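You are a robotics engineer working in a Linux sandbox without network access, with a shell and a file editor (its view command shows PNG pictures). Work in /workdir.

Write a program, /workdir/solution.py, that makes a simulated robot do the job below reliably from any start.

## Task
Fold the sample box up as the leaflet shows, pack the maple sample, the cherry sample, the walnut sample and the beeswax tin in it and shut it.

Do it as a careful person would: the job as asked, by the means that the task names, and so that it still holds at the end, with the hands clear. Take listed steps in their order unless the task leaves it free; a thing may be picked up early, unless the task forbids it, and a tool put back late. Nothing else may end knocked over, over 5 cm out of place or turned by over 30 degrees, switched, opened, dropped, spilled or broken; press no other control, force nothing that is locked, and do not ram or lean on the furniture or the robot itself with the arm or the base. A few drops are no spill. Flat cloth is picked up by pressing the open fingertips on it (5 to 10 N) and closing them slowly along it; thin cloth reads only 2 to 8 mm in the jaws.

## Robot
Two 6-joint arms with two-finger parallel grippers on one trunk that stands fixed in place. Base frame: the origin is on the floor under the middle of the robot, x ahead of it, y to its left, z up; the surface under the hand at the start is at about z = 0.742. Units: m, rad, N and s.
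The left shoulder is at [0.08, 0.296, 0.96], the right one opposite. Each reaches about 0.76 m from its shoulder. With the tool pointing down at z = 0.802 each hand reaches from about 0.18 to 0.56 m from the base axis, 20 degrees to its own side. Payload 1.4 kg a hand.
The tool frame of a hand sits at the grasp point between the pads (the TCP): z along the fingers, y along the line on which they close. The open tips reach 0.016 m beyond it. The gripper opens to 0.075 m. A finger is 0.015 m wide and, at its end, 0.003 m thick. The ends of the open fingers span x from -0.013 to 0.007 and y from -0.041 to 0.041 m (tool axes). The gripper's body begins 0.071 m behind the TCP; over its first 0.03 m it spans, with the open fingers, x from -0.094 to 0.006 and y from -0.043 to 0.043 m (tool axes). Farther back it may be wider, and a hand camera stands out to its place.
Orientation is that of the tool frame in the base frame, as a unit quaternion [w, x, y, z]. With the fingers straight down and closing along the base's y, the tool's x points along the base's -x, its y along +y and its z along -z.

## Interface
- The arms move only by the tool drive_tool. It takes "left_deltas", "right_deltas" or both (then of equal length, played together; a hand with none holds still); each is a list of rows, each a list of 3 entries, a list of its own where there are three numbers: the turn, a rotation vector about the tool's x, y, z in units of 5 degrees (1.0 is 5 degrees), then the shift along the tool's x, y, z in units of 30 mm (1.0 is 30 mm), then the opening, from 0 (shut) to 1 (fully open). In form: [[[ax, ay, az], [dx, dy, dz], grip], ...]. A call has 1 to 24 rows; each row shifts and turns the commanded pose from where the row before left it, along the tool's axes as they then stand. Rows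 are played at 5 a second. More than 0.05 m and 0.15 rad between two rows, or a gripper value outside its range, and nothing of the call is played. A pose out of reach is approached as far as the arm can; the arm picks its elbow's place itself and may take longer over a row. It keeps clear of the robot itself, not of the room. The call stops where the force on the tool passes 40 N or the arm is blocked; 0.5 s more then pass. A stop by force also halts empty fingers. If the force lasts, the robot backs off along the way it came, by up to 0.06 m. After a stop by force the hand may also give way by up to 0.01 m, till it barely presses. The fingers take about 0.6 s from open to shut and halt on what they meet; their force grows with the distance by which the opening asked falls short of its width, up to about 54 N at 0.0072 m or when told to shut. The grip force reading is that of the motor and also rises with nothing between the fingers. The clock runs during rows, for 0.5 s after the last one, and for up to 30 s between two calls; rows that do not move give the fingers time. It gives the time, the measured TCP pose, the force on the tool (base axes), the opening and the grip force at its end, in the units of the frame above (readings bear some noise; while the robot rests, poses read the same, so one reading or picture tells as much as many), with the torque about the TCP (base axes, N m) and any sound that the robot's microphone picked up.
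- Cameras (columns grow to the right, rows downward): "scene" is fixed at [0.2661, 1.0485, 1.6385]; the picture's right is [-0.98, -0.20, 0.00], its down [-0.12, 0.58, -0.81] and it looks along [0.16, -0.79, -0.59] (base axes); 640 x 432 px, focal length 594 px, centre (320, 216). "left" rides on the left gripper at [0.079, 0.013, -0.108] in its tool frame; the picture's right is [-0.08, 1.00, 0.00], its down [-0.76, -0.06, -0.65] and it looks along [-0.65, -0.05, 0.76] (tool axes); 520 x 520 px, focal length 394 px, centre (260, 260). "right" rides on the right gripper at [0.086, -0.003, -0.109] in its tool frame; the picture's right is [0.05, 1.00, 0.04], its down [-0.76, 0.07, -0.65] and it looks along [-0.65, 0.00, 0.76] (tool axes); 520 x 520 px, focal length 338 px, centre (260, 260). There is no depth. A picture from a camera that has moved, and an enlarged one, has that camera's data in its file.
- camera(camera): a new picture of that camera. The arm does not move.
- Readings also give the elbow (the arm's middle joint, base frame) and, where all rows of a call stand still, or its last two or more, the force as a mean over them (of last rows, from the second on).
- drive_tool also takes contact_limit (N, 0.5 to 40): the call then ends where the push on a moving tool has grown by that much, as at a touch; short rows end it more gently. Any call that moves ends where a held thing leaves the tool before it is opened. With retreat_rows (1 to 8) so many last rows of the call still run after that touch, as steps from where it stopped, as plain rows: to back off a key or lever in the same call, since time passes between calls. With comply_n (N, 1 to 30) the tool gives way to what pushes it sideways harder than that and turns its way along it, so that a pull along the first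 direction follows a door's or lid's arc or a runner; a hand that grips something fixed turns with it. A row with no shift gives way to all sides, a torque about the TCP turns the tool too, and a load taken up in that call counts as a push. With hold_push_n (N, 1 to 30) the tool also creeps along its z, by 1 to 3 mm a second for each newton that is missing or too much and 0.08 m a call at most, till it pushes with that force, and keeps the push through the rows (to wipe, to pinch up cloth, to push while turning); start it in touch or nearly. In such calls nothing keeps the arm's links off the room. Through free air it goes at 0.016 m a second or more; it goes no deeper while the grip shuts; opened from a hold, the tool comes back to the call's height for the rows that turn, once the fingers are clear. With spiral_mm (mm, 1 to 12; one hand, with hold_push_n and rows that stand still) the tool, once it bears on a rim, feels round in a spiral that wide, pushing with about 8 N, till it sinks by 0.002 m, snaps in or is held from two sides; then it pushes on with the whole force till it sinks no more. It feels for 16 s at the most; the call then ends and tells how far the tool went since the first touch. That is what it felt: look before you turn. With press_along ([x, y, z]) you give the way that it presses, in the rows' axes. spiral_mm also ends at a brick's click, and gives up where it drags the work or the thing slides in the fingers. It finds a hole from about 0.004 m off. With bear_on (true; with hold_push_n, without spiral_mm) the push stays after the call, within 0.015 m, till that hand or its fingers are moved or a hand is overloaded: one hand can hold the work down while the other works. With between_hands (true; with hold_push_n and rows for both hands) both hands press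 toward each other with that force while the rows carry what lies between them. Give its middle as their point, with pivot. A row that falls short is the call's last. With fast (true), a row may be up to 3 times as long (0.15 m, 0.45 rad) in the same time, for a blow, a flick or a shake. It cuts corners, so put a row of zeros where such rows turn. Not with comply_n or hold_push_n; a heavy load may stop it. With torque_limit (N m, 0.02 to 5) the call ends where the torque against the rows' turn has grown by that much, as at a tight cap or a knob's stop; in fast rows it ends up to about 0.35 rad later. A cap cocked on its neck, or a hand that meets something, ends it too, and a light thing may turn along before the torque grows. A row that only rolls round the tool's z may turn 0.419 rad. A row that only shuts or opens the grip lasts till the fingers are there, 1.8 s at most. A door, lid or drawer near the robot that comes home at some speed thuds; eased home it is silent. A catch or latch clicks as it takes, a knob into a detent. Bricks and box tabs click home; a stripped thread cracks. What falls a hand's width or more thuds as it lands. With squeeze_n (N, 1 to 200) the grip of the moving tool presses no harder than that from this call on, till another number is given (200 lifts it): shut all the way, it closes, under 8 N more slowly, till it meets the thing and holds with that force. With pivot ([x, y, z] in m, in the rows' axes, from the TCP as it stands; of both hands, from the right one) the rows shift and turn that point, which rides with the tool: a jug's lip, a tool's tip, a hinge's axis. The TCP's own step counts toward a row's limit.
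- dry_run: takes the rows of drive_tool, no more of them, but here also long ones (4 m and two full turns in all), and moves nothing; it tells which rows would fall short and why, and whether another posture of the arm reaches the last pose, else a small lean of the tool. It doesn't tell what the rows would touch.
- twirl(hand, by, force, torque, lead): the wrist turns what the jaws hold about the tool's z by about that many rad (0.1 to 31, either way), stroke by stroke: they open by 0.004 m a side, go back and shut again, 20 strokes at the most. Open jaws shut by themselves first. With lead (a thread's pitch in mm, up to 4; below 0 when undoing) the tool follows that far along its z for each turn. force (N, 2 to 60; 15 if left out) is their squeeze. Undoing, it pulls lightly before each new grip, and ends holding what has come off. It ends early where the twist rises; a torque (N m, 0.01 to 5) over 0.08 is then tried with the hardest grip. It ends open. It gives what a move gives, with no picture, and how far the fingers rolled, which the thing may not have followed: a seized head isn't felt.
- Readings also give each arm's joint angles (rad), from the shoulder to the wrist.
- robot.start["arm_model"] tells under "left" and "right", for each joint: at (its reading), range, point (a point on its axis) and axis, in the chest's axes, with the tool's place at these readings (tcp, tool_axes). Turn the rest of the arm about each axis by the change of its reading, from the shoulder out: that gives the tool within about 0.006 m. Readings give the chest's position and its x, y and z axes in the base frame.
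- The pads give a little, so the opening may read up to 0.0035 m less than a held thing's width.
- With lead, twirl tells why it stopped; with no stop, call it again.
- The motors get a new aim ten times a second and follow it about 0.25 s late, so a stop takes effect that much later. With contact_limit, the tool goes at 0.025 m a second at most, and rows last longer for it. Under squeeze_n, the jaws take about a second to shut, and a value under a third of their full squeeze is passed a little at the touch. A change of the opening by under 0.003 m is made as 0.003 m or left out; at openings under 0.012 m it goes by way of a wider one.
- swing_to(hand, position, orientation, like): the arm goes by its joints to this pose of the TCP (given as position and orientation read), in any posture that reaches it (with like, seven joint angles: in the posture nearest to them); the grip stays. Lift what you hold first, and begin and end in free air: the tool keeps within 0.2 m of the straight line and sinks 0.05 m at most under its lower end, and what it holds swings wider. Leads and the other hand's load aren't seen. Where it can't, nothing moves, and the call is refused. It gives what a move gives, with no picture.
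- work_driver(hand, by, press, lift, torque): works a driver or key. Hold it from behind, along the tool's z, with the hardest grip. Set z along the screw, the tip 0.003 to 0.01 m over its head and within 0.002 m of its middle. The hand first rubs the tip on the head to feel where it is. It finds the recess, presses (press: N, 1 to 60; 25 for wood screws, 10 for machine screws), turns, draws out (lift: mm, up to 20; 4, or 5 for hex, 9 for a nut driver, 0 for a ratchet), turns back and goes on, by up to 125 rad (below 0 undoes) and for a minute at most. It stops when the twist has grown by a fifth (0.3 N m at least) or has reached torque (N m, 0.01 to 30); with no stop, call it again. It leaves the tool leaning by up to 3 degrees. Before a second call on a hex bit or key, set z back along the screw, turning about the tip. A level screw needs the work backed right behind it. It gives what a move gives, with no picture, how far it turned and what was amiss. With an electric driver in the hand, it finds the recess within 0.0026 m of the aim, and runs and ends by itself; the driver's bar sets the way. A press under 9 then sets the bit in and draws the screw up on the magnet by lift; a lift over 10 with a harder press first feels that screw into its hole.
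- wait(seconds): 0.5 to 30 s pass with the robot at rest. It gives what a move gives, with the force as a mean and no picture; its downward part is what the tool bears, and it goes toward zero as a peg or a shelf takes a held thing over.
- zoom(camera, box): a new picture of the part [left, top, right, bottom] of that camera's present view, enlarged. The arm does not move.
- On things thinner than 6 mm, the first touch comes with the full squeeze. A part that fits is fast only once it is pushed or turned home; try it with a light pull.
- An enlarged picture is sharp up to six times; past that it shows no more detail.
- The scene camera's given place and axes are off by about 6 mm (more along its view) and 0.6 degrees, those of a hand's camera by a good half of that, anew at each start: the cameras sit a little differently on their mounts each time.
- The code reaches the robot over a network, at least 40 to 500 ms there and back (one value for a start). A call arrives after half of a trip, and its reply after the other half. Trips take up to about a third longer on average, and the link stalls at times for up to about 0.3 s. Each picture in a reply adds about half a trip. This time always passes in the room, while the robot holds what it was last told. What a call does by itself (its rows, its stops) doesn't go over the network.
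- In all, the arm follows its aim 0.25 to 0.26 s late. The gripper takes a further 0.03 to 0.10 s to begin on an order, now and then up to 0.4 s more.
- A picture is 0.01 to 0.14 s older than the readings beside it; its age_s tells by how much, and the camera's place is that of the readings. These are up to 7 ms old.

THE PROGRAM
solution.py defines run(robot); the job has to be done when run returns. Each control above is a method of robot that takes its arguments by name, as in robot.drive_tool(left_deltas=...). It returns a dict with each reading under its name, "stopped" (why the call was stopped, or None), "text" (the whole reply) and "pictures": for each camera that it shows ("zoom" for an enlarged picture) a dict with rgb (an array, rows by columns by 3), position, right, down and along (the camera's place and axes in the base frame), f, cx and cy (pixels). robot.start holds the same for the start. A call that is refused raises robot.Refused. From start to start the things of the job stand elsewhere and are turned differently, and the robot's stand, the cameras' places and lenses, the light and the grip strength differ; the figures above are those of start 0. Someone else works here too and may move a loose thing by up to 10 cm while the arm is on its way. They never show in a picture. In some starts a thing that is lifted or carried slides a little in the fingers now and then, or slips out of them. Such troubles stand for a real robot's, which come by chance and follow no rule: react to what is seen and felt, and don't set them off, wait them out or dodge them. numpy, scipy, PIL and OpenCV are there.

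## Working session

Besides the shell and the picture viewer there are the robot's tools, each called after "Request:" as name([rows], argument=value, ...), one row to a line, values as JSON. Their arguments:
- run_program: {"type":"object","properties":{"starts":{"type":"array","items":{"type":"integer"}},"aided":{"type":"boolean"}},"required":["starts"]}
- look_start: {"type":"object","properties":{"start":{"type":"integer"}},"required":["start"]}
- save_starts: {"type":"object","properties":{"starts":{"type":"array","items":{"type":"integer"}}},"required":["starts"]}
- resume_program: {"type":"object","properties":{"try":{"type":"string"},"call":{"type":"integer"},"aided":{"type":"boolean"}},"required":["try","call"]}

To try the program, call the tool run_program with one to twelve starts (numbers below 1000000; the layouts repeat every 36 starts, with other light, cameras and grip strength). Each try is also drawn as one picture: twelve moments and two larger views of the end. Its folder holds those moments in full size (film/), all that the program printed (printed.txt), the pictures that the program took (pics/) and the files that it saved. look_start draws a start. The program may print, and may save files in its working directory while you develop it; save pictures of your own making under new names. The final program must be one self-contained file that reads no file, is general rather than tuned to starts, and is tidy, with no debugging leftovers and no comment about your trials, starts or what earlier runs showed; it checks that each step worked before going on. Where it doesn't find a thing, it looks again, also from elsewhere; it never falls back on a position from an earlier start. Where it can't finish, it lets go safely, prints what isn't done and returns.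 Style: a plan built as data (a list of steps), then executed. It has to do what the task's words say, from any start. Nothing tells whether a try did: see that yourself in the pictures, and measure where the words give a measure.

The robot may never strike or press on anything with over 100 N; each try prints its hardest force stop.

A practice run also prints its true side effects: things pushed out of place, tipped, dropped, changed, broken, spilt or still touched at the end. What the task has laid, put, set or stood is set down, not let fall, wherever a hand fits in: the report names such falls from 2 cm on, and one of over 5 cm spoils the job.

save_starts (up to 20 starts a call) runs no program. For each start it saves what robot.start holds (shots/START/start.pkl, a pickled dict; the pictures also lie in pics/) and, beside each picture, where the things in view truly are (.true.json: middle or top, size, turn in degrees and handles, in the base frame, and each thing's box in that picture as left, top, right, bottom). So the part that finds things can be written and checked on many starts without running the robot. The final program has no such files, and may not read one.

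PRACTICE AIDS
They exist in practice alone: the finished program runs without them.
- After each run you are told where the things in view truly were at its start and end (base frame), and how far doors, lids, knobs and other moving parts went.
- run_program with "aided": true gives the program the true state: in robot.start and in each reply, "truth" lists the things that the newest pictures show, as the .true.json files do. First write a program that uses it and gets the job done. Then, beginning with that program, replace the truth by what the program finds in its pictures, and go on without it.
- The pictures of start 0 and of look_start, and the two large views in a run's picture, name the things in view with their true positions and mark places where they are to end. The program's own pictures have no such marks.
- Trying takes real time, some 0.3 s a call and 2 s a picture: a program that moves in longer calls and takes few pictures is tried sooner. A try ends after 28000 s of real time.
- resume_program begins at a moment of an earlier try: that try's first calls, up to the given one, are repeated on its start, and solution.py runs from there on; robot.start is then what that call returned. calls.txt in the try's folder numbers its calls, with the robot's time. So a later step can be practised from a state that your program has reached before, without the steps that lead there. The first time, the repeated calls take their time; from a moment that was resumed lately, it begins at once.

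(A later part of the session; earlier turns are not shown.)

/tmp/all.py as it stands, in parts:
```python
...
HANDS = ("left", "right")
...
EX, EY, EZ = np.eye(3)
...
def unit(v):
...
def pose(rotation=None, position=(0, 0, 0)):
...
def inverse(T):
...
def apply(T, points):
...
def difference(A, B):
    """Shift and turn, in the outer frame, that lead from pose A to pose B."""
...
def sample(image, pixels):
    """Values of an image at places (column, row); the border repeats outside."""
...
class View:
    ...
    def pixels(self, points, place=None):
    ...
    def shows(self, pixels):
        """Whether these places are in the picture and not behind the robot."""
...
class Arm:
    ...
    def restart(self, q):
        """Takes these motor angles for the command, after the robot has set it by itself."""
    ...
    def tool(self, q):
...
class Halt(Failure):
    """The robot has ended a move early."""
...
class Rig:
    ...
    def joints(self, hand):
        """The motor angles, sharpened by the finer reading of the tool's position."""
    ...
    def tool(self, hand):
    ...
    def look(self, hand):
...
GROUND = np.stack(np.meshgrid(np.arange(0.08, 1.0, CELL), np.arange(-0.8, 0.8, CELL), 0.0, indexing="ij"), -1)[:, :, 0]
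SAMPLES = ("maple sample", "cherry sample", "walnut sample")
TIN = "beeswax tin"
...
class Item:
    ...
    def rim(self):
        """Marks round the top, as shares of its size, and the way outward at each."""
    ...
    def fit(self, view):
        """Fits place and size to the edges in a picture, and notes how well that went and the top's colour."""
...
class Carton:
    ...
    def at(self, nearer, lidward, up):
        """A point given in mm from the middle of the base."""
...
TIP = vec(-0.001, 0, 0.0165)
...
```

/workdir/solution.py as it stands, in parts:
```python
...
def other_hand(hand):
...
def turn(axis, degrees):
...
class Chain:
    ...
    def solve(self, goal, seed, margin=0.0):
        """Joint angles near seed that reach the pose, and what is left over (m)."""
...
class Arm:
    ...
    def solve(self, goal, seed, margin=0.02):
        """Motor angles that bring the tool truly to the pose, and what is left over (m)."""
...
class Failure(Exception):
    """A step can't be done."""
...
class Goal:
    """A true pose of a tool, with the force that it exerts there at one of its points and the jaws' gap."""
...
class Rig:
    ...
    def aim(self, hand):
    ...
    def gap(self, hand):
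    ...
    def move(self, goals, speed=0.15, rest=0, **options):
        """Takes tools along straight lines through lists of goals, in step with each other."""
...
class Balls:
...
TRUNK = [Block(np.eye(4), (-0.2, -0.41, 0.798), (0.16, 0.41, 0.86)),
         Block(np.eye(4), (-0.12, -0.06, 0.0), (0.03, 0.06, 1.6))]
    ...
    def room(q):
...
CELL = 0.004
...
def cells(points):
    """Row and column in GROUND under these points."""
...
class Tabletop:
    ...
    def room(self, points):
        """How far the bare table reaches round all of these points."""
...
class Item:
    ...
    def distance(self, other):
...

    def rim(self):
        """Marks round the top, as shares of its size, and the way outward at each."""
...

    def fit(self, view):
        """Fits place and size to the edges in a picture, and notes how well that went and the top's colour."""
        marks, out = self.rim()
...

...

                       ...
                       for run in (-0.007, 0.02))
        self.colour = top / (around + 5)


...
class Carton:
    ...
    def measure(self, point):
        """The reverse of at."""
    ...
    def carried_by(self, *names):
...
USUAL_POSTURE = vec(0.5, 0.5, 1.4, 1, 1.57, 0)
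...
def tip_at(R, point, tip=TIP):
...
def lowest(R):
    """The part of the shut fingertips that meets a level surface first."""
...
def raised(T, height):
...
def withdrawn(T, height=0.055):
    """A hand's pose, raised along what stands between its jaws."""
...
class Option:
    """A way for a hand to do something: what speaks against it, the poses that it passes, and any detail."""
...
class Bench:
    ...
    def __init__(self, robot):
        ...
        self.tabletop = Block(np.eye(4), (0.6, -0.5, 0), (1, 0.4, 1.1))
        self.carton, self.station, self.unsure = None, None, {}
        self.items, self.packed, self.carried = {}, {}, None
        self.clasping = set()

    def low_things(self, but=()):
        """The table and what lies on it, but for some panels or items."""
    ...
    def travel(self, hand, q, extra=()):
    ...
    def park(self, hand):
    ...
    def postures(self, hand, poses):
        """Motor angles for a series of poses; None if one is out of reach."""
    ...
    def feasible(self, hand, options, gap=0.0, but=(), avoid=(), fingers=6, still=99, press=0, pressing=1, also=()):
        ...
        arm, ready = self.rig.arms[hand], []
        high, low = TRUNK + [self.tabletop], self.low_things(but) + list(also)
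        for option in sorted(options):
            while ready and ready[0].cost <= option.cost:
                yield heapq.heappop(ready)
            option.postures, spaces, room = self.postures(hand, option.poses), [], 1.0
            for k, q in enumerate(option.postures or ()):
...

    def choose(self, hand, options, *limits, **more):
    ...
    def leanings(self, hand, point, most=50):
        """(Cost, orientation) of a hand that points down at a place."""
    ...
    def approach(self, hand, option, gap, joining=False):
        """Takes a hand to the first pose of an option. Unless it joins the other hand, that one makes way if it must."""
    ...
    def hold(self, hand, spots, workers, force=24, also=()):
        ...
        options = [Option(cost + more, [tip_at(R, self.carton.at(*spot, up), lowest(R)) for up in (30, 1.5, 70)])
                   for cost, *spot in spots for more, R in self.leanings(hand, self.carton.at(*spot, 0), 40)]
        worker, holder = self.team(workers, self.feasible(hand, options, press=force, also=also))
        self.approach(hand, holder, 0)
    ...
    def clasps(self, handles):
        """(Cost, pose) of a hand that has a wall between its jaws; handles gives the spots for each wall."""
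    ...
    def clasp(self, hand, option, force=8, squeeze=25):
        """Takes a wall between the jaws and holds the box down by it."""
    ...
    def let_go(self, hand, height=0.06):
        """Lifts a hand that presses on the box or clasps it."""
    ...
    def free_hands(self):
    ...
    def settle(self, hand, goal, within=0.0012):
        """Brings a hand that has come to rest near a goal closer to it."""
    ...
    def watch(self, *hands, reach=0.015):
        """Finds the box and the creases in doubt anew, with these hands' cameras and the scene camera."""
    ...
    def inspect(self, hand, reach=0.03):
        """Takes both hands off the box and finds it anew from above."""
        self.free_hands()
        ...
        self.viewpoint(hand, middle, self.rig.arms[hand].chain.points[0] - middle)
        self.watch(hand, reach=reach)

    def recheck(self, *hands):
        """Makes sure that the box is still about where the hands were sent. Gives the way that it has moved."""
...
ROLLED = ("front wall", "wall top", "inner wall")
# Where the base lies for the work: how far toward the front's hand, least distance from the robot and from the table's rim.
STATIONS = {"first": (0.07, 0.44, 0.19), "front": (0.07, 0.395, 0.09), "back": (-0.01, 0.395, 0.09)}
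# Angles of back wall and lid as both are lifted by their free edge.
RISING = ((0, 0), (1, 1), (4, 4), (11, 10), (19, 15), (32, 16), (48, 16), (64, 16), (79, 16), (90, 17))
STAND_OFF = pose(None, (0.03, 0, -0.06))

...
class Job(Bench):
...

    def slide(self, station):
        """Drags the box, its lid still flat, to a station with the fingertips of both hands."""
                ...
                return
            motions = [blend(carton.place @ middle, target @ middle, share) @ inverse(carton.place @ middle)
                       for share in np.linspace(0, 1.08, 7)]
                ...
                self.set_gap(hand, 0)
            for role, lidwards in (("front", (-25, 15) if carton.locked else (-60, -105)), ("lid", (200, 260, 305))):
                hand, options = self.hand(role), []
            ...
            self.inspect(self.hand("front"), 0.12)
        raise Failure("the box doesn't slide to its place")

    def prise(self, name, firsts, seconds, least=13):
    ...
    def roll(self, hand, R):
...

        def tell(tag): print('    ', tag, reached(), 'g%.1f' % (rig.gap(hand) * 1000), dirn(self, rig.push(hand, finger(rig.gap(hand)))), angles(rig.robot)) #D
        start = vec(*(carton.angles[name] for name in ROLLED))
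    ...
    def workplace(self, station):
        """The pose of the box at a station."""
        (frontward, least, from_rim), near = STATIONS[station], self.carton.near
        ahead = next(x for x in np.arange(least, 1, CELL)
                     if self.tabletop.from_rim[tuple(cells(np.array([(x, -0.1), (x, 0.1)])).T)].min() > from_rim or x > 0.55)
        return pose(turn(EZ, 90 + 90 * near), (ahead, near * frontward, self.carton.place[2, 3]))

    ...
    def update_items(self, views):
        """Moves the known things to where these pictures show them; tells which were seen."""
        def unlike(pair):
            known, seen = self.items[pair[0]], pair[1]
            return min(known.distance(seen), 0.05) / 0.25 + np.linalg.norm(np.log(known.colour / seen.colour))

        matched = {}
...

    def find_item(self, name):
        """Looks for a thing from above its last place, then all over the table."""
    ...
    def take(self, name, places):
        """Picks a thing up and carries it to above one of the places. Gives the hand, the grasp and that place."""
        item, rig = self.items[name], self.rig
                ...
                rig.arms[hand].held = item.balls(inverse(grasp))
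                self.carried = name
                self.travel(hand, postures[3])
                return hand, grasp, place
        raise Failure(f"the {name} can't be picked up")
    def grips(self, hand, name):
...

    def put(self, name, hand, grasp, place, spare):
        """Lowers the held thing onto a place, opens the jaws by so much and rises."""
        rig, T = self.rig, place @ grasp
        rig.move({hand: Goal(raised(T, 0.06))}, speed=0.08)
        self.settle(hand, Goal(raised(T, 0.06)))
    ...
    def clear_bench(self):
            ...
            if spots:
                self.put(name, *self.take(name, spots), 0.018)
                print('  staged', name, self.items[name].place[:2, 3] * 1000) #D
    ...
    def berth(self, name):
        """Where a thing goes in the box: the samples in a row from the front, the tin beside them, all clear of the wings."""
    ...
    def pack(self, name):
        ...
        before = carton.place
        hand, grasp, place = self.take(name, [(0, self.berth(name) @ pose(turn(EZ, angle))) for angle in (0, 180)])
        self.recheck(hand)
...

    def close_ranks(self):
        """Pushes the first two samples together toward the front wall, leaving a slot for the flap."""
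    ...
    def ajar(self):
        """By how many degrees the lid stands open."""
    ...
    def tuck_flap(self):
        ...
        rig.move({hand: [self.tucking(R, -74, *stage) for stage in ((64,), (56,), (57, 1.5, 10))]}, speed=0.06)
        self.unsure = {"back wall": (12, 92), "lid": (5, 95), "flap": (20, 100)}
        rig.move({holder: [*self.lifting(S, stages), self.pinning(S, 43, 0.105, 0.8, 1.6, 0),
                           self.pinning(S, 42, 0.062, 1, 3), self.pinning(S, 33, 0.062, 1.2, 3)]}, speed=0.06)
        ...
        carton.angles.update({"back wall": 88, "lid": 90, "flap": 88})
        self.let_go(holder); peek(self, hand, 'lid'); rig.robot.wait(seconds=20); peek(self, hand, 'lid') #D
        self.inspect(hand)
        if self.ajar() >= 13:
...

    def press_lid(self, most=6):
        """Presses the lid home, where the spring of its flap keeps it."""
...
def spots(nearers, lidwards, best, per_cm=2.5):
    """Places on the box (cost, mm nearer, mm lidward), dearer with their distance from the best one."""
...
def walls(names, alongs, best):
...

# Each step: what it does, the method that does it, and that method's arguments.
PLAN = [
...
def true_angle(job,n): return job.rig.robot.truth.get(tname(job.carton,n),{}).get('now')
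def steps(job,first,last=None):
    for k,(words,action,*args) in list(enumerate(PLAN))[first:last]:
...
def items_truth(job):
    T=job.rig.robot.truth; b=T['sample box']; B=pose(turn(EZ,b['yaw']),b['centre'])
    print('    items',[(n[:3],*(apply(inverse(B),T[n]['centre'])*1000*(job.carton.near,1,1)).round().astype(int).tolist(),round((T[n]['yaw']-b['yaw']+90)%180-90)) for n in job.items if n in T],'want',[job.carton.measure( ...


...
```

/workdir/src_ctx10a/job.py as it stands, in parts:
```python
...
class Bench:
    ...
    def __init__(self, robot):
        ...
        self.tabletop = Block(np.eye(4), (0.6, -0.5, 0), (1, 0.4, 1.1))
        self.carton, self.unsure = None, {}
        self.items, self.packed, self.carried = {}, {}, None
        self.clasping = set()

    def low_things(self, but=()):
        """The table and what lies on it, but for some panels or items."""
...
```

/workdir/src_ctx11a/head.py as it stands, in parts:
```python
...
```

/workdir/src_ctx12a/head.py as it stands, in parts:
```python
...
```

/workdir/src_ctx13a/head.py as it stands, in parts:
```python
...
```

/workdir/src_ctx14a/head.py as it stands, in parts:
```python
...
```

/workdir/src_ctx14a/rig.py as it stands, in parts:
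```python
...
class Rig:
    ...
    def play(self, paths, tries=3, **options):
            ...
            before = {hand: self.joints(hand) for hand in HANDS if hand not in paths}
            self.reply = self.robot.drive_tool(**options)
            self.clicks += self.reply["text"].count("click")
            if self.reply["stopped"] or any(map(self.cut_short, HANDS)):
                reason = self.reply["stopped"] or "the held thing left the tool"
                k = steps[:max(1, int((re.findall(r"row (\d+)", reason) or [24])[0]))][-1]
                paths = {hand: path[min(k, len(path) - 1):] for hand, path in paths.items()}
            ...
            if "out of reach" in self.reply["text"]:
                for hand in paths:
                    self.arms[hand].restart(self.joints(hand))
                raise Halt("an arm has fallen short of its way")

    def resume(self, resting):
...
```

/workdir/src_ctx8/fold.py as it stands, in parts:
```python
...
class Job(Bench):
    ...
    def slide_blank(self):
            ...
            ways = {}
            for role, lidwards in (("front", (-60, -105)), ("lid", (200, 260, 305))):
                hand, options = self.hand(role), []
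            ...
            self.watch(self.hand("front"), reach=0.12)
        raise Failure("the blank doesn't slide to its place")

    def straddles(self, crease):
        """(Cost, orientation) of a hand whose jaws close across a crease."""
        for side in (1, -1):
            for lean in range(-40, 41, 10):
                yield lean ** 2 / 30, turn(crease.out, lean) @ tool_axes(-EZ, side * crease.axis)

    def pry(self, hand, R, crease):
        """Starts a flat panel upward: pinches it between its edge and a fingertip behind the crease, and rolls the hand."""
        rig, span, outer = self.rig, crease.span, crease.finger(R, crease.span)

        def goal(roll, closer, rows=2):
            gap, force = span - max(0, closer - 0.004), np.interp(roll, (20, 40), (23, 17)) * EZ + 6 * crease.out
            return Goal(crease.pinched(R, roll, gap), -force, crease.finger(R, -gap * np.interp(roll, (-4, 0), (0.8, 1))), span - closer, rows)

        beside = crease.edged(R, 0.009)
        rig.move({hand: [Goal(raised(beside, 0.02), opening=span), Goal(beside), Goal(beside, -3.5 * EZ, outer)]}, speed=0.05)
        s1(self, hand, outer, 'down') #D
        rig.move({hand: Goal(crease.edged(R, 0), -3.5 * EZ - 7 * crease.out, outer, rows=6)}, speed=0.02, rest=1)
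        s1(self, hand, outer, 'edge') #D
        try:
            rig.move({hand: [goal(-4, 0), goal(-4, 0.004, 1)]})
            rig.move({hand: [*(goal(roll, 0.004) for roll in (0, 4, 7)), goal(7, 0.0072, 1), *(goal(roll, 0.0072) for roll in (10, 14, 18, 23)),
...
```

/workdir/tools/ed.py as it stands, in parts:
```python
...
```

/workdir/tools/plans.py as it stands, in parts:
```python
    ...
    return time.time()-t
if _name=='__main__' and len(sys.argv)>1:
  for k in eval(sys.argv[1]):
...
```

View /tmp/m.png

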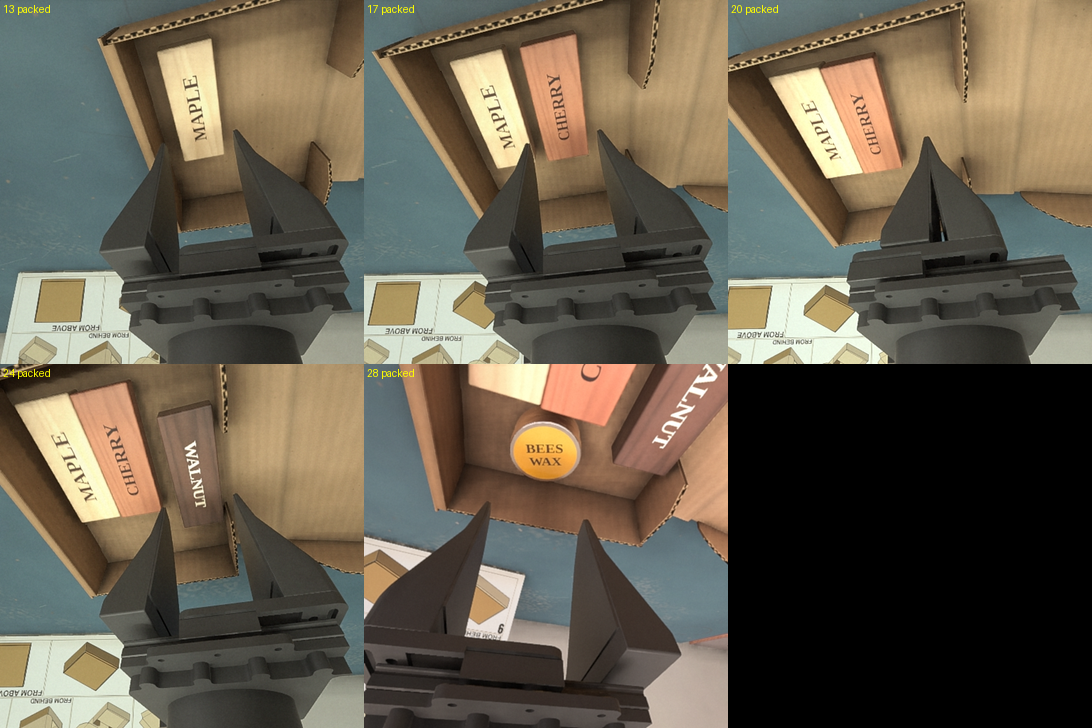

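```bash
cd /workdir && cat >> tools/lib.py <<'EOF'
def view_of(job,e):
    """The View of a logged hand picture."""
    rig=job.rig; rig.reply=e['r']; h=e['cam']
    for a in rig.arms.values(): a.load=np.zeros(6); a.held=np.zeros((0,4))
    rig.robot.camera=lambda camera: dict(pictures={h:e['pic']})
    return rig.look(h)
EOF
cat > /tmp/t.py <<'EOF'
exec(open('/workdir/tools/lib.py').read())
job=load_job('114/s30'); L=load_log('114')
P=[e for e in L if e['kind']=='pic' and e['tag']=='packed']
for e,name in zip(P,[SAMPLES[0],SAMPLES[1],SAMPLES[1],SAMPLES[2],TIN]):
    v=view_of(job,e)
    px=v.pixels(GROUND+job.table*EZ); cold=v.shows(px)&(sample(v.warmth,px)<-0.075)&(np.linalg.norm(GROUND[...,:2]-job.carton.place[:2,3],axis=-1)<.3)
    table=np.median(sample(v.smooth,px)[cold],axis=0)
    card=sample(v.smooth,v.pixels(np.array([job.carton.at(0,105,20),job.carton.at(-65,20,1.5),job.carton.at(0,60,1.5)])))
    print('table',table,'card',np.log(card/(table+5)).round(2).tolist())
    for n in job.items:
        it=copy.copy(job.items[n]); it.place=job.carton.place@job.packed[n]; it.usual=it.size; p0=it.place; t=time.time(); it.fit(v)
        marks,out=it.rim(); top=np.median(sample(v.smooth,v.pixels(apply(it.place,marks*it.size-out*.007))),axis=0)
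        print('  ',name[:3],n[:3],'q %.2f'%it.quality,'moved',difference(p0,it.place)[[0,1,5]]*(1000,1000,57),'size',it.size[1]*1000,'col',np.log(top/(table+5)),'known',np.log(job.items[n].colour),'%.1fs'%(time.time()-t))
EOF
python3 /tmp/t.py
```

```text
table [ 90.14 113.46 115.78] card [[0.5899999737739563, 0.20999999344348907, -0.12999999523162842], [-0.3799999952316284, -0.6100000143051147, -0.75], [0.49000000953674316, 0.10999999940395355, -0.25999999046325684]]
   map map q 1.00 moved [ 0.49 -1.06  0.43] size 39.594750000000005 col [0.92 0.59 0.29] known [1.07 0.77 0.48] 0.0s
   map che q 0.58 moved [ -6.86 -10.31   1.  ] size 41.603750000000005 col [ 0.36 -0.05 -0.42] known [ 0.88  0.32 -0.  ] 0.1s
   map wal q 0.33 moved [-20.71  -0.74   2.57] size 40.40075000000001 col [ 0.46  0.05 -0.3 ] known [ 0.37 -0.08 -0.31] 0.1s
   map bee q 0.62 moved [ -7.93 -21.44   0.  ] size 55.142812500000005 col [ 0.09 -0.35 -0.71] known [ 0.91  0.59 -0.27] 0.0s
table [ 95.45 120.26 121.94] card [[0.5299999713897705, 0.12999999523162842, -0.20000000298023224], [0.2199999988079071, -0.20999999344348907, -0.5699999928474426], [0.4099999964237213, 0.009999999776482582, -0.3400000035762787]]
   che map q 0.79 moved [-2.99 -2.66 -0.43] size 38.285 col [0.92 0.62 0.34] known [1.07 0.77 0.48] 0.0s
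   che che q 1.00 moved [1.64 1.94 0.  ] size 40.099999999999994 col [ 0.73  0.17 -0.12] known [ 0.88  0.32 -0.  ] 0.0s
   che wal q 0.65 moved [-18.17   4.89   1.  ] size 41.904500000000006 col [ 0.29 -0.14 -0.49] known [ 0.37 -0.08 -0.31] 0.1s
   che bee q 0.25 moved [0.32 5.75 0.  ] size 44.8265625 col [ 0.25 -0.18 -0.53] known [ 0.91  0.59 -0.27] 0.0s
table [104.22 131.21 133.02] card [[0.4399999976158142, 0.05000000074505806, -0.3100000023841858], [-0.41999998688697815, -0.7099999785423279, -0.8600000143051147], [0.49000000953674316, 0.10000000149011612, -0.25]]
   che map q 0.79 moved [ 1.13 -8.64 -1.28] size 39.594750000000005 col [0.85 0.62 0.35] known [1.07 0.77 0.48] 0.1s
   che che q 1.00 moved [  3.27 -17.39  -1.57] size 40.40075 col [ 0.8   0.25 -0.06] known [ 0.88  0.32 -0.  ] 0.1s
   che wal q 0.52 moved [-12.28  -0.73   1.71] size 46.01475 col [ 0.45  0.06 -0.3 ] known [ 0.37 -0.08 -0.31] 0.1s
   che bee q 0.60 moved [ -7.52 -17.99   0.  ] size 54.651562500000004 col [ 0.35 -0.05 -0.4 ] known [ 0.91  0.59 -0.27] 0.0s
table [ 95.14 119.89 121.69] card [[0.5899999737739563, 0.20000000298023224, -0.12999999523162842], [0.3499999940395355, -0.05000000074505806, -0.4099999964237213], [0.36000001430511475, -0.07999999821186066, -0.30000001192092896]]
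   wal map q 0.76 moved [-0.71 -9.49 -1.14] size 40.300000000000004 col [0.92 0.63 0.35] known [1.07 0.77 0.48] 0.1s
   wal che q 0.95 moved [  2.33 -18.17  -1.57] size 40.099999999999994 col [ 0.81  0.27 -0.02] known [ 0.88  0.32 -0.  ] 0.1s
   wal wal q 0.90 moved [-3.67  0.69 -0.57] size 39.49850000000001 col [ 0.23 -0.2  -0.4 ] known [ 0.37 -0.08 -0.31] 0.0s
   wal bee q 0.55 moved [ -8.27 -18.66   0.  ] size 53.91468749999999 col [ 0.38 -0.01 -0.37] known [ 0.91  0.59 -0.27] 0.0s
table [101.71 120.12 125.53] card [[0.6299999952316284, 0.18000000715255737, -0.14000000059604645], [0.18000000715255737, -0.30000001192092896, -0.6299999952316284], [0.7099999785423279, 0.4300000071525574, 0.3100000023841858]]
   bee map q 0.25 moved [ 4.29 -9.27 -1.71] size 39.091 col [0.86 0.55 0.27] known [1.07 0.77 0.48] 0.1s
   bee che q 0.21 moved [ 6.54  0.95 -4.85] size 39.4985 col [ 0.46 -0.   -0.21] known [ 0.88  0.32 -0.  ] 0.1s
   bee wal q 0.57 moved [5.68 0.48 0.71] size 37.09250000000001 col [ 0.43 -0.08 -0.27] known [ 0.37 -0.08 -0.31] 0.0s
   bee bee q 1.00 moved [1.5  2.43 0.  ] size 46.66875 col [ 0.86  0.34 -0.64] known [ 0.91  0.59 -0.27] 0.0s
```

```bash
cd /workdir && cat > /tmp/t.py <<'EOF'
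exec(open('/workdir/tools/lib.py').read())
job=load_job('114/s30'); L=load_log('114')
P=[e for e in L if e['kind']=='pic' and e['cam'] in HANDS and e['tag']!='packed' and 0.035<e['r'][e['cam']+'_finger_gap']<0.05 and e['r'][e['cam']+'_gripper_force']>10]
ims=[]
for e,n in zip(P,job.items):
    v=view_of(job,e); T=job.rig.tool(e['cam'])
    it=copy.copy(job.items[n]); p=job.carton.place@job.packed[n]; y=unit(T[:3,1]*(1,1,0)); p0=pose(np.column_stack([np.cross(y,EZ),y,EZ]),apply(T,TIP)-(0.005+0.005*abs(T[2,0]))*EZ); it.usual=it.size
    for dx in (-.04,-.02,0.02,.04,0):
        it.place=p0@pose(None,(dx,0,0)); it.fit(v)
        print('  ',n[:3],dx,'q %.2f'%it.quality,'moved',difference(np.eye(4),inverse(p0)@it.place)[[0,1,5]]*(1000,1000,57),'size',it.size[1]*1000)
    im=Image.fromarray(v.rgb.astype(np.uint8)); d=ImageDraw.Draw(im); marks,out=it.rim()
    px=v.pixels(apply(it.place,marks*it.size))
    for q,s in zip(px,v.shows(px)): d.ellipse([q[0]-2,q[1]-2,q[0]+2,q[1]+2],fill=(0,255,0) if s else (255,0,0))
    ims.append(im.resize((330,330)))
montage(ims,4)
EOF
python3 /tmp/t.py
```

```text
   map -0.04 q 0.55 moved [-40.7   -0.3    2.14] size 40.300000000000004
   map -0.02 q 0.57 moved [-24.7   -5.1  -15.82] size 39.39325
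   map 0.02 q 0.37 moved [20.7  14.9  -9.12] size 39.494
   map 0.04 q 0.19 moved [49.3  15.4   6.13] size 36.37075
   map 0 q 0.63 moved [2.6  0.7  0.57] size 41.106
   che -0.04 q 0.41 moved [-37.8   0.7   0. ] size 37.79424999999999
   che -0.02 q 0.52 moved [-18.1   0.    0. ] size 39.699
   che 0.02 q 0.38 moved [ 20.9   15.3  -12.97] size 39.59875
   che 0.04 q 0.31 moved [51.5   7.5   8.55] size 34.88699999999999
   che 0 q 0.65 moved [-0.7  -1.1  -1.14] size 40.80175
   wal -0.04 q 0.52 moved [-40.8   -0.3   -2.28] size 40.1
   wal -0.02 q 0.48 moved [-20.1   -0.    -1.71] size 41.60375000000001
   wal 0.02 q 0.63 moved [3.2 1.  0. ] size 41.20275000000001
   wal 0.04 q 0.25 moved [45.2 -2.9 10.4] size 35.98975
   wal 0 q 0.60 moved [3.4  0.8  0.14] size 41.20275000000001
   bee -0.04 q 0.62 moved [-46. -17.   0.] size 54.1603125
   bee -0.02 q 0.68 moved [-19.3  11.4   0. ] size 54.283125
   bee 0.02 q 0.38 moved [21.8 -6.7  0. ] size 51.826875
   bee 0.04 q 0.38 moved [29.5 -8.2  0. ] size 46.300312500000004
   bee 0 q 0.68 moved [6.9 0.6 0. ] size 44.3353125
```

View /tmp/m.png

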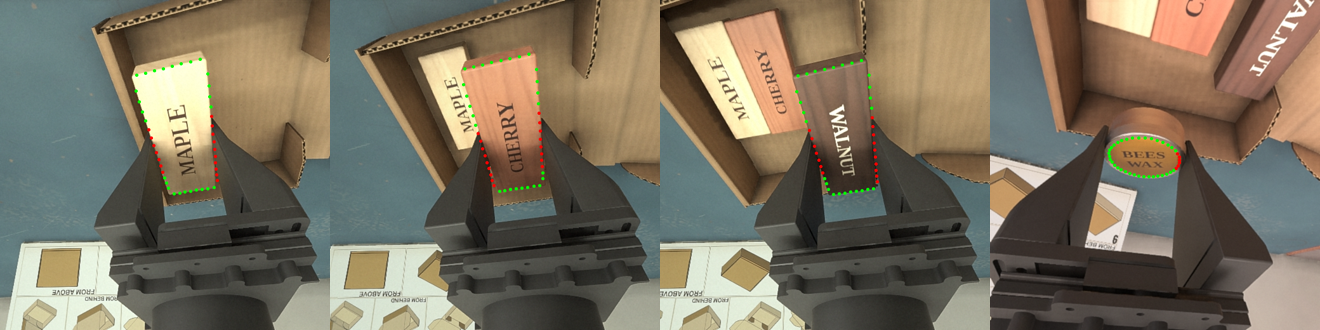

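```bash
cd /workdir && cat > /tmp/e.py <<'EOF'
exec(open('/workdir/tools/ed.py').read())
# --- job
sub('job','''        self.carton, self.station, self.unsure = None, None, {}
        self.items, self.packed, self.carried = {}, {}, None
        self.clasping = set()
''','''        self.carton, self.unsure = None, {}
        self.items, self.packed, self.carried, self.grasp = {}, {}, None, None
        self.clasping = set()
        self.setbacks, self.random = 0, np.random.default_rng(2)
''')
sub('job','''        high, low = TRUNK + [self.tabletop], self.low_things(but) + list(also)
        for option in sorted(options):
''','''        high, low = TRUNK + [self.tabletop], self.low_things(but) + list(also)
        for option in options:
            option.cost += self.random.uniform(0, 12 * self.setbacks)
        for option in sorted(options):
''')
sub('job','''                   for cost, *spot in spots for more, R in self.leanings(hand, self.carton.at(*spot, 0), 40)]
''','''                   for cost, *spot in spots if self.tabletop.room(self.carton.at(*spot, 0)[None]) > 0.004
                   for more, R in self.leanings(hand, self.carton.at(*spot, 0), 40)]
''')
sub('job','''        """Takes both hands off the box and finds it anew from above."""''','''        """Takes both hands off the box and finds it anew from above. Gives the hand's view."""''')
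sub('job','''        self.watch(hand, reach=reach)

''','''        return self.watch(hand, reach=reach)[0]

''')
# --- fold: stations, slide, haul
cut('fold','# Where the base lies for the work','# Angles of back wall','''# Where the base lies for the work: how far toward the front's hand, least distance from the robot,
# and how much table there has to be round some points of its middle line, given by how far they lie toward the lid.
STATIONS = {"first": (0.07, 0.44, 0.19, (-0.03, 0.17)), "front": (0.07, 0.395, 0.09, (-0.03, 0.17)),
            "back": (-0.01, 0.395, 0.09, (-0.11, 0.09)), "wing": (-0.01, 0.395, 0.132, (0.2, 0.23))}
''')
cut('fold','    def slide(self, station):','            motions = [blend','''    def lies_at(self, target, within):
        middle = pose(None, (0, 0.07, 0))
        miss = difference(self.carton.place @ middle, target @ middle)
        print('   station miss', miss[:2]*1000, np.degrees(miss[5:])) #D
        return np.linalg.norm(miss[:2]) < within and abs(miss[5]) < 4 * within

    def slide(self, station):
        """Drags the flat blank to a station with the fingertips of both hands."""
        carton, rig, target, middle = self.carton, self.rig, self.workplace(station), pose(None, (0, 0.07, 0))
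        for _ in range(4):
            if self.lies_at(target, 0.015):
                return
''')
sub('fold','''(("front", (-25, 15) if carton.locked else (-60, -105)), ("lid", (200, 260, 305)))''','''(("front", (-60, -105)), ("lid", (200, 260, 305)))''')
sub('fold','''        raise Failure("the box doesn't slide to its place")
''','''        raise Failure("the blank doesn't slide to its place")

    def haul(self, station, handles, within=0.012):
        """Draws the box to a station by one of its walls."""
        hand, rig, carton, target = self.hand("front"), self.rig, self.carton, self.workplace(station)
        for _ in range(3):
            if self.lies_at(target, within):
                return
            motion = target @ inverse(carton.place)
            options = [Option(cost, [withdrawn(T), T, motion @ T, withdrawn(motion @ T)]) for cost, T in self.clasps(handles)]
            self.free_hands()
            self.park(other_hand(hand))
            option = self.choose(hand, options, 0.03, but=carton.carried_by(*handles), still=2)
            self.approach(hand, option, 0.034)
            T = self.clasp(hand, option, 0, 40)
            goal = Goal(target @ inverse(carton.place) @ T)
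            rig.move({hand: goal}, speed=0.06, rest=1)
            self.settle(hand, goal, 0.003)
            self.let_go(hand)
            carton.place = target.copy()
            self.inspect(hand)
        raise Failure("the box doesn't come to its place")
''')
# --- pack
cut('pack','        (frontward, least, from_rim), near','        return pose(turn(EZ, 90 + 90','''        (frontward, least, from_rim, lidwards), near = STATIONS[station], self.carton.near
        ahead = next(x for x in np.arange(least, 1, CELL) if x > 0.55 or from_rim < self.tabletop.from_rim[
            tuple(cells(np.array([(x, near * (frontward - lidward)) for lidward in lidwards])).T)].min())
''')
sub('pack','''        def unlike(pair):
            known, seen = self.items[pair[0]], pair[1]
            return min(known.distance(seen), 0.05) / 0.25 + np.linalg.norm(np.log(known.colour / seen.colour))
''','''        def unlike(pair):
            return self.items[pair[0]].unlike(pair[1])
''')
sub('items','''    def rim(self):''','''    def unlike(self, other):
        return min(self.distance(other), 0.05) / 0.25 + np.linalg.norm(np.log(self.colour / other.colour))

    def rim(self):''')
sub('items','''    def fit(self, view):
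        """Fits place and size to the edges in a picture, and notes how well that went and the top's colour."""''','''    def fit(self, view, table=None):
        """Fits place and size to the edges in a picture, and notes how well that went and the top's colour against the table's."""''')
sub('items','''        self.colour = top / (around + 5)''','''        self.colour = top / ((around if table is None else table) + 5)''')
sub('pack','''    def find_item(self, name):''','''    def sights(self, name, view):
        """Whether a picture shows a thing about where it should be, on whatever ground. Notes its place."""
        known, seen = self.items[name], copy.copy(self.items[name])
        bare = view.smooth[(view.warmth < -0.075) & (view.hidden == 0)]
        seen.fit(view, np.median(bare, axis=0) if len(bare) else None)
        print('    sights', name, 'q %.2f unlike %.2f' % (seen.quality, known.unlike(seen)), mm(self, seen.place[:3, 3])[:2], (seen.place - known.place)[:2, 3] * 1000) #D
        if seen.quality < 0.66 or len(bare) > 5000 and known.unlike(seen) > 0.85:
            return False
        known.place = seen.place
        return True

    def find_item(self, name):''')
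sub('pack','''                self.carried = name
                self.travel(hand, postures[3])
                return hand, grasp, place''','''                self.carried, self.grasp = name, grasp
                self.travel(hand, postures[3])
                return hand, place''')
sub('pack','''Gives the hand, the grasp and that place."""''','''Gives the hand and that place."""''')
sub('pack','''    def put(self, name, hand, grasp, place, spare):
        """Lowers the held thing onto a place, opens the jaws by so much and rises."""
        rig, T = self.rig, place @ grasp
''','''    def put(self, hand, place, spare=0.018):
        """Lowers the held thing onto a place, opens the jaws by so much and rises."""
        rig, name, T = self.rig, self.carried, place @ self.grasp
''')
sub('pack','''self.put(name, *self.take(name, spots), 0.018)''','''self.put(*self.take(name, spots))''')
cut('pack','''        hand, grasp, place = self.take(name, [(0, self.berth''','    def close_ranks','''        hand, place = self.take(name, [(0, self.berth(name) @ pose(turn(EZ, angle))) for angle in (0, 180)])
        self.recheck(hand)
        self.put(hand, carton.place @ inverse(before) @ place, 0.0036)
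        self.packed[name] = None
        self.rig.robot.tag = 'packed' #D
        inside = self.sights(name, self.rig.look(hand)) or self.sights(name, self.inspect(hand))
        self.rig.robot.tag = ''; items_truth(self) #D
        if not inside:
            del self.packed[name]
            raise Failure(f"the {name} isn't seen in the box")
        self.packed[name] = inverse(carton.place) @ self.items[name].place

''')
sub('pack','''        self.packed[name] = None
''','')
sub('pack','''            del self.packed[name]
''','')
# --- shut
sub('shut','''        self.let_go(holder); peek(self, hand, 'lid'); rig.robot.wait(seconds=20); peek(self, hand, 'lid') #D
''','')
sub('shut','''        self.unsure = {"back wall": (12, 92), "lid": (5, 95), "flap": (20, 100)}
''','''        self.unsure = CLOSING
''')
sub('fold','''STAND_OFF =''','''CLOSING = {"back wall": (12, 98), "lid": (5, 95), "flap": (20, 100)}
STAND_OFF =''')
cut('shut','    def press_lid(self',None,'''    def press_lid(self):
        """Presses the lid home, where the spring of its flap keeps it."""
        hand, carton = self.hand("front"), self.carton
        options = [Option(cost, [tip_at(R, carton.at(0, -50, up), lowest(R)) for up in (110, 52)])
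                   for cost, R in self.leanings(hand, carton.at(0, -50, 50), 30)]
        option = self.choose(hand, options, still=1)
        self.approach(hand, option, 0)
        T, self.unsure = self.recheck(hand) @ option.poses[1], CLOSING
        self.rig.move({hand: [Goal(T, -4 * EZ, TIP), Goal(T, carton.way(0, -1, -14), TIP)]}, speed=0.04, rest=3)
        s1(self, hand, lowest(T), 'pressed'); peek(self, tag='lid') #D
        height = carton.measure(apply(self.rig.tool(hand), lowest(T)))[2]
        self.inspect(hand)
        if height > 57 or self.ajar() > 8:
            raise Failure("the lid doesn't stay shut")

    # ------------------------------------------------------------ mishaps

    def back_off(self):
        """Gets both hands clear, whatever they were doing. A thing that is still held goes back to its place."""
        rig = self.rig
        for hand in sorted(HANDS, key=lambda hand: hand in self.clasping or rig.arms[hand].load[2] < -5):
            arm = rig.arms[hand]
            if len(arm.held) and self.grips(hand, self.carried):
                place = self.items[self.carried].place
                self.rise(hand)
                self.travel(hand, arm.solve(raised(place @ self.grasp, 0.06), USUAL_POSTURE)[0])
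                self.put(hand, place)
            elif len(arm.held):
                self.items[self.carried].place = pose(self.items[self.carried].place[:3, :3], (*rig.tool(hand)[:2, 3], self.table))
                self.carried, arm.held = None, np.zeros((0, 4))
            wider = min(0.075, rig.gap(hand) + 0.012) if rig.gap(hand) > 0.0005 or hand in self.clasping else 0
            rig.move({hand: [Goal(rig.tool(hand), opening=wider)]}, rest=4, squeeze_n=200)
            self.clasping.discard(hand)
            self.rise(hand)
        for hand in HANDS:
            self.park(hand)

    def rise(self, hand):
        """Draws a hand up and back along its fingers till it is over the box's walls."""
        T = self.rig.aim(hand)
        way = unit(EZ - T[:3, 2])
        for height in (0.13, 0.1, 0.07):
            above = pose(None, way / way[2] * max(0, self.table + height - apply(T, TIP)[2])) @ T
            if self.postures(hand, [above]):
                return self.rig.move({hand: Goal(above)}, speed=0.08)

    def find_box(self):
        try:
            self.inspect(self.hand("front"), 0.048)
        except Failure:
            self.inspect(self.hand("lid"), 0.048)

    def carry_out(self, words, moves):
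        """Does a step of the plan; after a mishap it looks at the box and begins the step anew. Tells whether it worked."""
        for self.setbacks in range(4):
            try:
                if self.setbacks:
                    self.back_off()
                if self.setbacks and self.carton:
                    self.find_box()
                for action, *arguments in moves:
                    dev_before(self, action, arguments) #D
                    action(self, *arguments)
                    dev_after(self) #D
                return True
            except (Failure, self.rig.robot.Refused) as trouble:
                print(f"Trouble at the step '{words}': {trouble}.")
                dev_trouble(self) #D
        return False
''')
cut('plan','# Each step: what it does',None,'''NEAR_SIDE = walls(["near side"], (-62, -40, -20), 0)
TO_FRONT, TO_BACK = (Job.haul, "front", NEAR_SIDE), (Job.haul, "back", FRONT_WALL)
ABOUT_FRONT, ABOUT_BACK = (*TO_FRONT, 0.022), (*TO_BACK, 0.022)

# Each step: what it does, then its moves, each a method with its arguments. A move whose work is done already is passed over.
PLAN = [
    ("find the blank and the things to pack", (Job.look_around,)),
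    ("set the things to pack aside", (Job.clear_bench,)),
    ("bring the blank within reach", (Job.slide, "first")),
    ("measure the arms against the blank", (Job.recalibrate,)),
    ("fold up the near side",
     (Job.slide, "first"),
     (Job.prise, "near side", spots((0,), (45, 64), (0, 50), 1), spots((0,), (-68, -50), (0, -50), 1)),
     (Job.fold, "front", "near side", ALONG_SIDE, ON_BASE, 157, 78)),
    ("fold up the far side",
     TO_FRONT,
     (Job.lever, "front", "far side", spots((-120, -128), (30, 50, 68), (-110, 30), 3), NEAR_SIDE, 46, LAGS),
     (Job.fold, "front", "far side", ALONG_SIDE, ON_BASE, 166, 84),
     (Job.fold, "front", "near side", ALONG_SIDE, ON_BASE, 160, 84)),
    ("turn in the front ears",
     ABOUT_FRONT,
     (Job.tuck, "front", "far front ear", ALONG_MIDDLE),
     (Job.tuck, "front", "near front ear", ALONG_MIDDLE)),
    ("roll the front wall over the ears and lock it",
     ABOUT_FRONT,
     (Job.lever, "lid", "wall top", spots((-40, 0, 40), (-127,), (0, -127), 1), walls(SIDES, (0, 20, 40, 62), 20), 50, LAGS),
     (Job.roll_front, ON_BASE)),
    ("turn in the back ears",
     TO_BACK,
     (Job.nip, "far back ear", walls(["near side", "front wall"], (-45, -20), 0)),
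     (Job.nip, "near back ear", walls(["far side", "front wall"], (-45, -20), 0))),
    ("start the flap's crease",
     ABOUT_BACK,
     (Job.lever, "front", "flap", spots((-40, 0, 40), (304, 312), (0, 300), 1), walls(SIDES, (-30, 0, 30, 55), 30), 42, LAGS)),
    ("start the near wing's crease",
     (Job.haul, "wing", FRONT_WALL),
     (Job.lever, "front", "near wing", spots((114, 122), (200, 225, 250), (105, 215), 2),
      walls(["far side", "front wall"], (-30, 0, 30), 0), 46)),
    ("start the far wing's crease",
     ABOUT_BACK,
     (Job.lever, "front", "far wing", spots((-114, -122), (200, 225, 250), (-105, 215), 2),
      walls(["near side", "front wall"], (0, 30, 60), 20), 43)),
    ("fold up the back wall", TO_BACK, (Job.raise_back, FRONT_WALL)),
    ("fold in the wings and the flap",
     ABOUT_BACK,
     (Job.lay_back, FRONT_WALL),
     (Job.fold, "lid", "near wing", ALONG_WING, ON_LID, 177, 88, 96),
     (Job.fold, "lid", "far wing", ALONG_WING, ON_LID, 177, 88, 96),
     (Job.fold, "lid", "flap", ALONG_FLAP, ON_LID, 88, 37)),
    ("lift the lid off the table", TO_BACK, (Job.hoist, "back wall", ON_BASE, walls(["flap"], (-30, 0, 30), 0), 46)),
    ("pack the maple sample", ABOUT_BACK, (Job.pack, "maple sample")),
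    ("pack the cherry sample", ABOUT_BACK, (Job.pack, "cherry sample"), (Job.close_ranks,)),
    ("pack the walnut sample", ABOUT_BACK, (Job.pack, "walnut sample")),
    ("pack the beeswax tin", ABOUT_BACK, (Job.pack, "beeswax tin")),
    ("shut the lid", ABOUT_BACK, (Job.tuck_flap,), (Job.press_lid,)),
]


def run(robot):
    job = Job(robot)
    for number, (words, *moves) in enumerate(PLAN):
        if not job.carry_out(words, moves):
            print("Not done: " + "; ".join(step[0] for step in PLAN[number:]) + ".")
            break
    else:
        print("The box is folded, packed and shut.")
    job.carry_out("take the hands away", [(Job.back_off,)])
''')
cut('dev','def steps(job','def tell','''class Abort(Exception): pass
DEV=dict(step=0,move=0,t=0,troubles=0,most=5)
def dev_before(job,action,args):
    DEV['t']=time.time(); DEV['n']=job.rig.robot.n; print('MOVE %d.%d'%(DEV['step'],DEV['move']),action.__name__,*[a for a in args if isinstance(a,str)],'call',job.rig.robot.n)
def dev_after(job):
    if job.rig.robot.n>DEV['n']: checkpoint(job,'m%d.%d'%(DEV['step'],DEV['move'])); print('   DONE (%.0f s)'%(time.time()-DEV['t']),angles(job.rig.robot))
    DEV['move']+=1
def dev_trouble(job):
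    tb=traceback.extract_tb(_sys.exc_info()[2]); print('   TROUBLE at call',job.rig.robot.n,'>'.join(f.name for f in tb[1:]),angles(job.rig.robot))
    if job.carton: peek(job,tag='trouble')
    for h in HANDS: peek(job,h,'trouble')
    checkpoint(job,'t%d.%d'%(DEV['step'],DEV['move'])); DEV['move']+=1; DEV['troubles']+=1
    if DEV['troubles']>=DEV['most']: raise Abort
def steps(job,first,last=None,skip=0):
    for k,(words,*moves) in list(enumerate(PLAN))[first:last]:
        DEV.update(step=k,move=skip); print('STEP',k,words)
        if not job.carry_out(words,moves[skip:]): print('GAVE UP'); return
        skip=0
    if last is None: job.carry_out('away',[(Job.back_off,)]); print('ALL DONE',angles(job.rig.robot))
''')
sub('dev','''    T=job.rig.robot.truth; b=T['sample box']; B=''','''    T=job.rig.robot.truth
    if 'sample box' not in T: return
    b=T['sample box']; B=''')
EOF
python3 /tmp/e.py && cat > exp/full.py <<'EOF'
def main(spy):
    job=spy.job=Job(spy); steps(job,0)
EOF
./mk full; python3 -m pyflakes solution.py 2>&1 | head; grep -n "station\b" src/*.py | grep -v "^src/job0\|dev0" | head -20
```

```text
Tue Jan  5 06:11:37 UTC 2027
python3.13: No module named pyflakes
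src/fold.py:98:        print('   station miss', miss[:2]*1000, np.degrees(miss[5:])) #D
src/fold.py:101:    def slide(self, station):
src/fold.py:102:        """Drags the flat blank to a station with the fingertips of both hands."""
src/fold.py:103:        carton, rig, target, middle = self.carton, self.rig, self.workplace(station), pose(None, (0, 0.07, 0))
src/fold.py:139:    def haul(self, station, handles, within=0.012):
src/fold.py:140:        """Draws the box to a station by one of its walls."""
src/fold.py:141:        hand, rig, carton, target = self.hand("front"), self.rig, self.carton, self.workplace(station)
src/pack.py:4:    def workplace(self, station):
src/pack.py:5:        """The pose of the box at a station."""
src/pack.py:6:        (frontward, least, from_rim, lidwards), near = STATIONS[station], self.carton.near
```

```bash
cd /workdir && cat > /tmp/e.py <<'EOF'
exec(open('/workdir/tools/ed.py').read())
sub('rig','''            self.reply = self.robot.drive_tool(**options)
''','''            try:
                self.reply = self.robot.drive_tool(**options)
            except self.robot.Refused:
                self.give_up(paths, "a move was refused")
''')
sub('rig','''                for hand in paths:
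                    self.arms[hand].restart(self.joints(hand))
                raise Halt("an arm has fallen short of its way")
''','''                self.give_up(paths, "an arm has fallen short of its way")

    def give_up(self, hands, reason):
        for hand in hands:
            self.arms[hand].restart(self.joints(hand))
        raise Halt(reason)
''')
EOF
python3 /tmp/e.py && ./mk full && cat > /tmp/t.py <<'EOF'
_n='x'; exec(open('/workdir/tools/plans.py').read().replace("if _name=='__main__'","if 0"))
for ck,mv in (('097/front',(Job.haul,'first',NEAR_SIDE)),('100/s14',(Job.haul,'front',FRONT_WALL)),('114/s30',(Job.haul,'first',FRONT_WALL)),('114/s30',(Job.tuck_flap,))):
    j=offline(ck); j.park=lambda h:None; print(ck,attempt(j,*mv)); print([ (s,j.workplace(s)[:2,3]) for s in STATIONS])
EOF
python3 /tmp/t.py
```

```text
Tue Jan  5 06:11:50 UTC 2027
   station miss [59.89 -0.37] [-1.37]
   right cost 2 room 1.00 at (98 -20 28) lean 4 z (-6 0) q (48 20 112 45 91 -43) q3>100  
097/front 0.03125
[('first', array([ 0.45, -0.07])), ('front', array([ 0.4 , -0.07])), ('back', array([0.4 , 0.01])), ('wing', array([0.4 , 0.01]))]
   station miss [  2.87 -69.95] [-1.3]
   right cost 0 room 1.00 at (0 -78 28) lean 1 z (0 1) q (30 43 77 60 88 29) q3>77  
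100/s14 0.030745506286621094
[('first', array([ 0.45, -0.07])), ('front', array([ 0.4 , -0.07])), ('back', array([0.4 , 0.01])), ('wing', array([0.4 , 0.01]))]
   station miss [ 56.72 -56.67] [-4.81]
   right cost 0 room 1.00 at (-0 -78 28) lean 1 z (-0 1) q (28 44 74 61 88 23) q3>67  
114/s30 0.030540943145751953
[('first', array([ 0.45, -0.07])), ('front', array([ 0.4 , -0.07])), ('back', array([0.4 , 0.01])), ('wing', array([0.4 , 0.01]))]
   work cost 0 room 1.00 at (-0 278 36) lean 50 z (0 -77) q (-23 38 100 59 42 -30) q3>100  
   hold cost 0 room 1.00 at (0 -76 55) lean 45 z (-0 71) q (3 39 89 54 44 -2) q3>87 apart 53 total 0 
114/s30 0.6322536468505859
[('first', array([ 0.45, -0.07])), ('front', array([ 0.4 , -0.07])), ('back', array([0.4 , 0.01])), ('wing', array([0.4 , 0.01]))]
```

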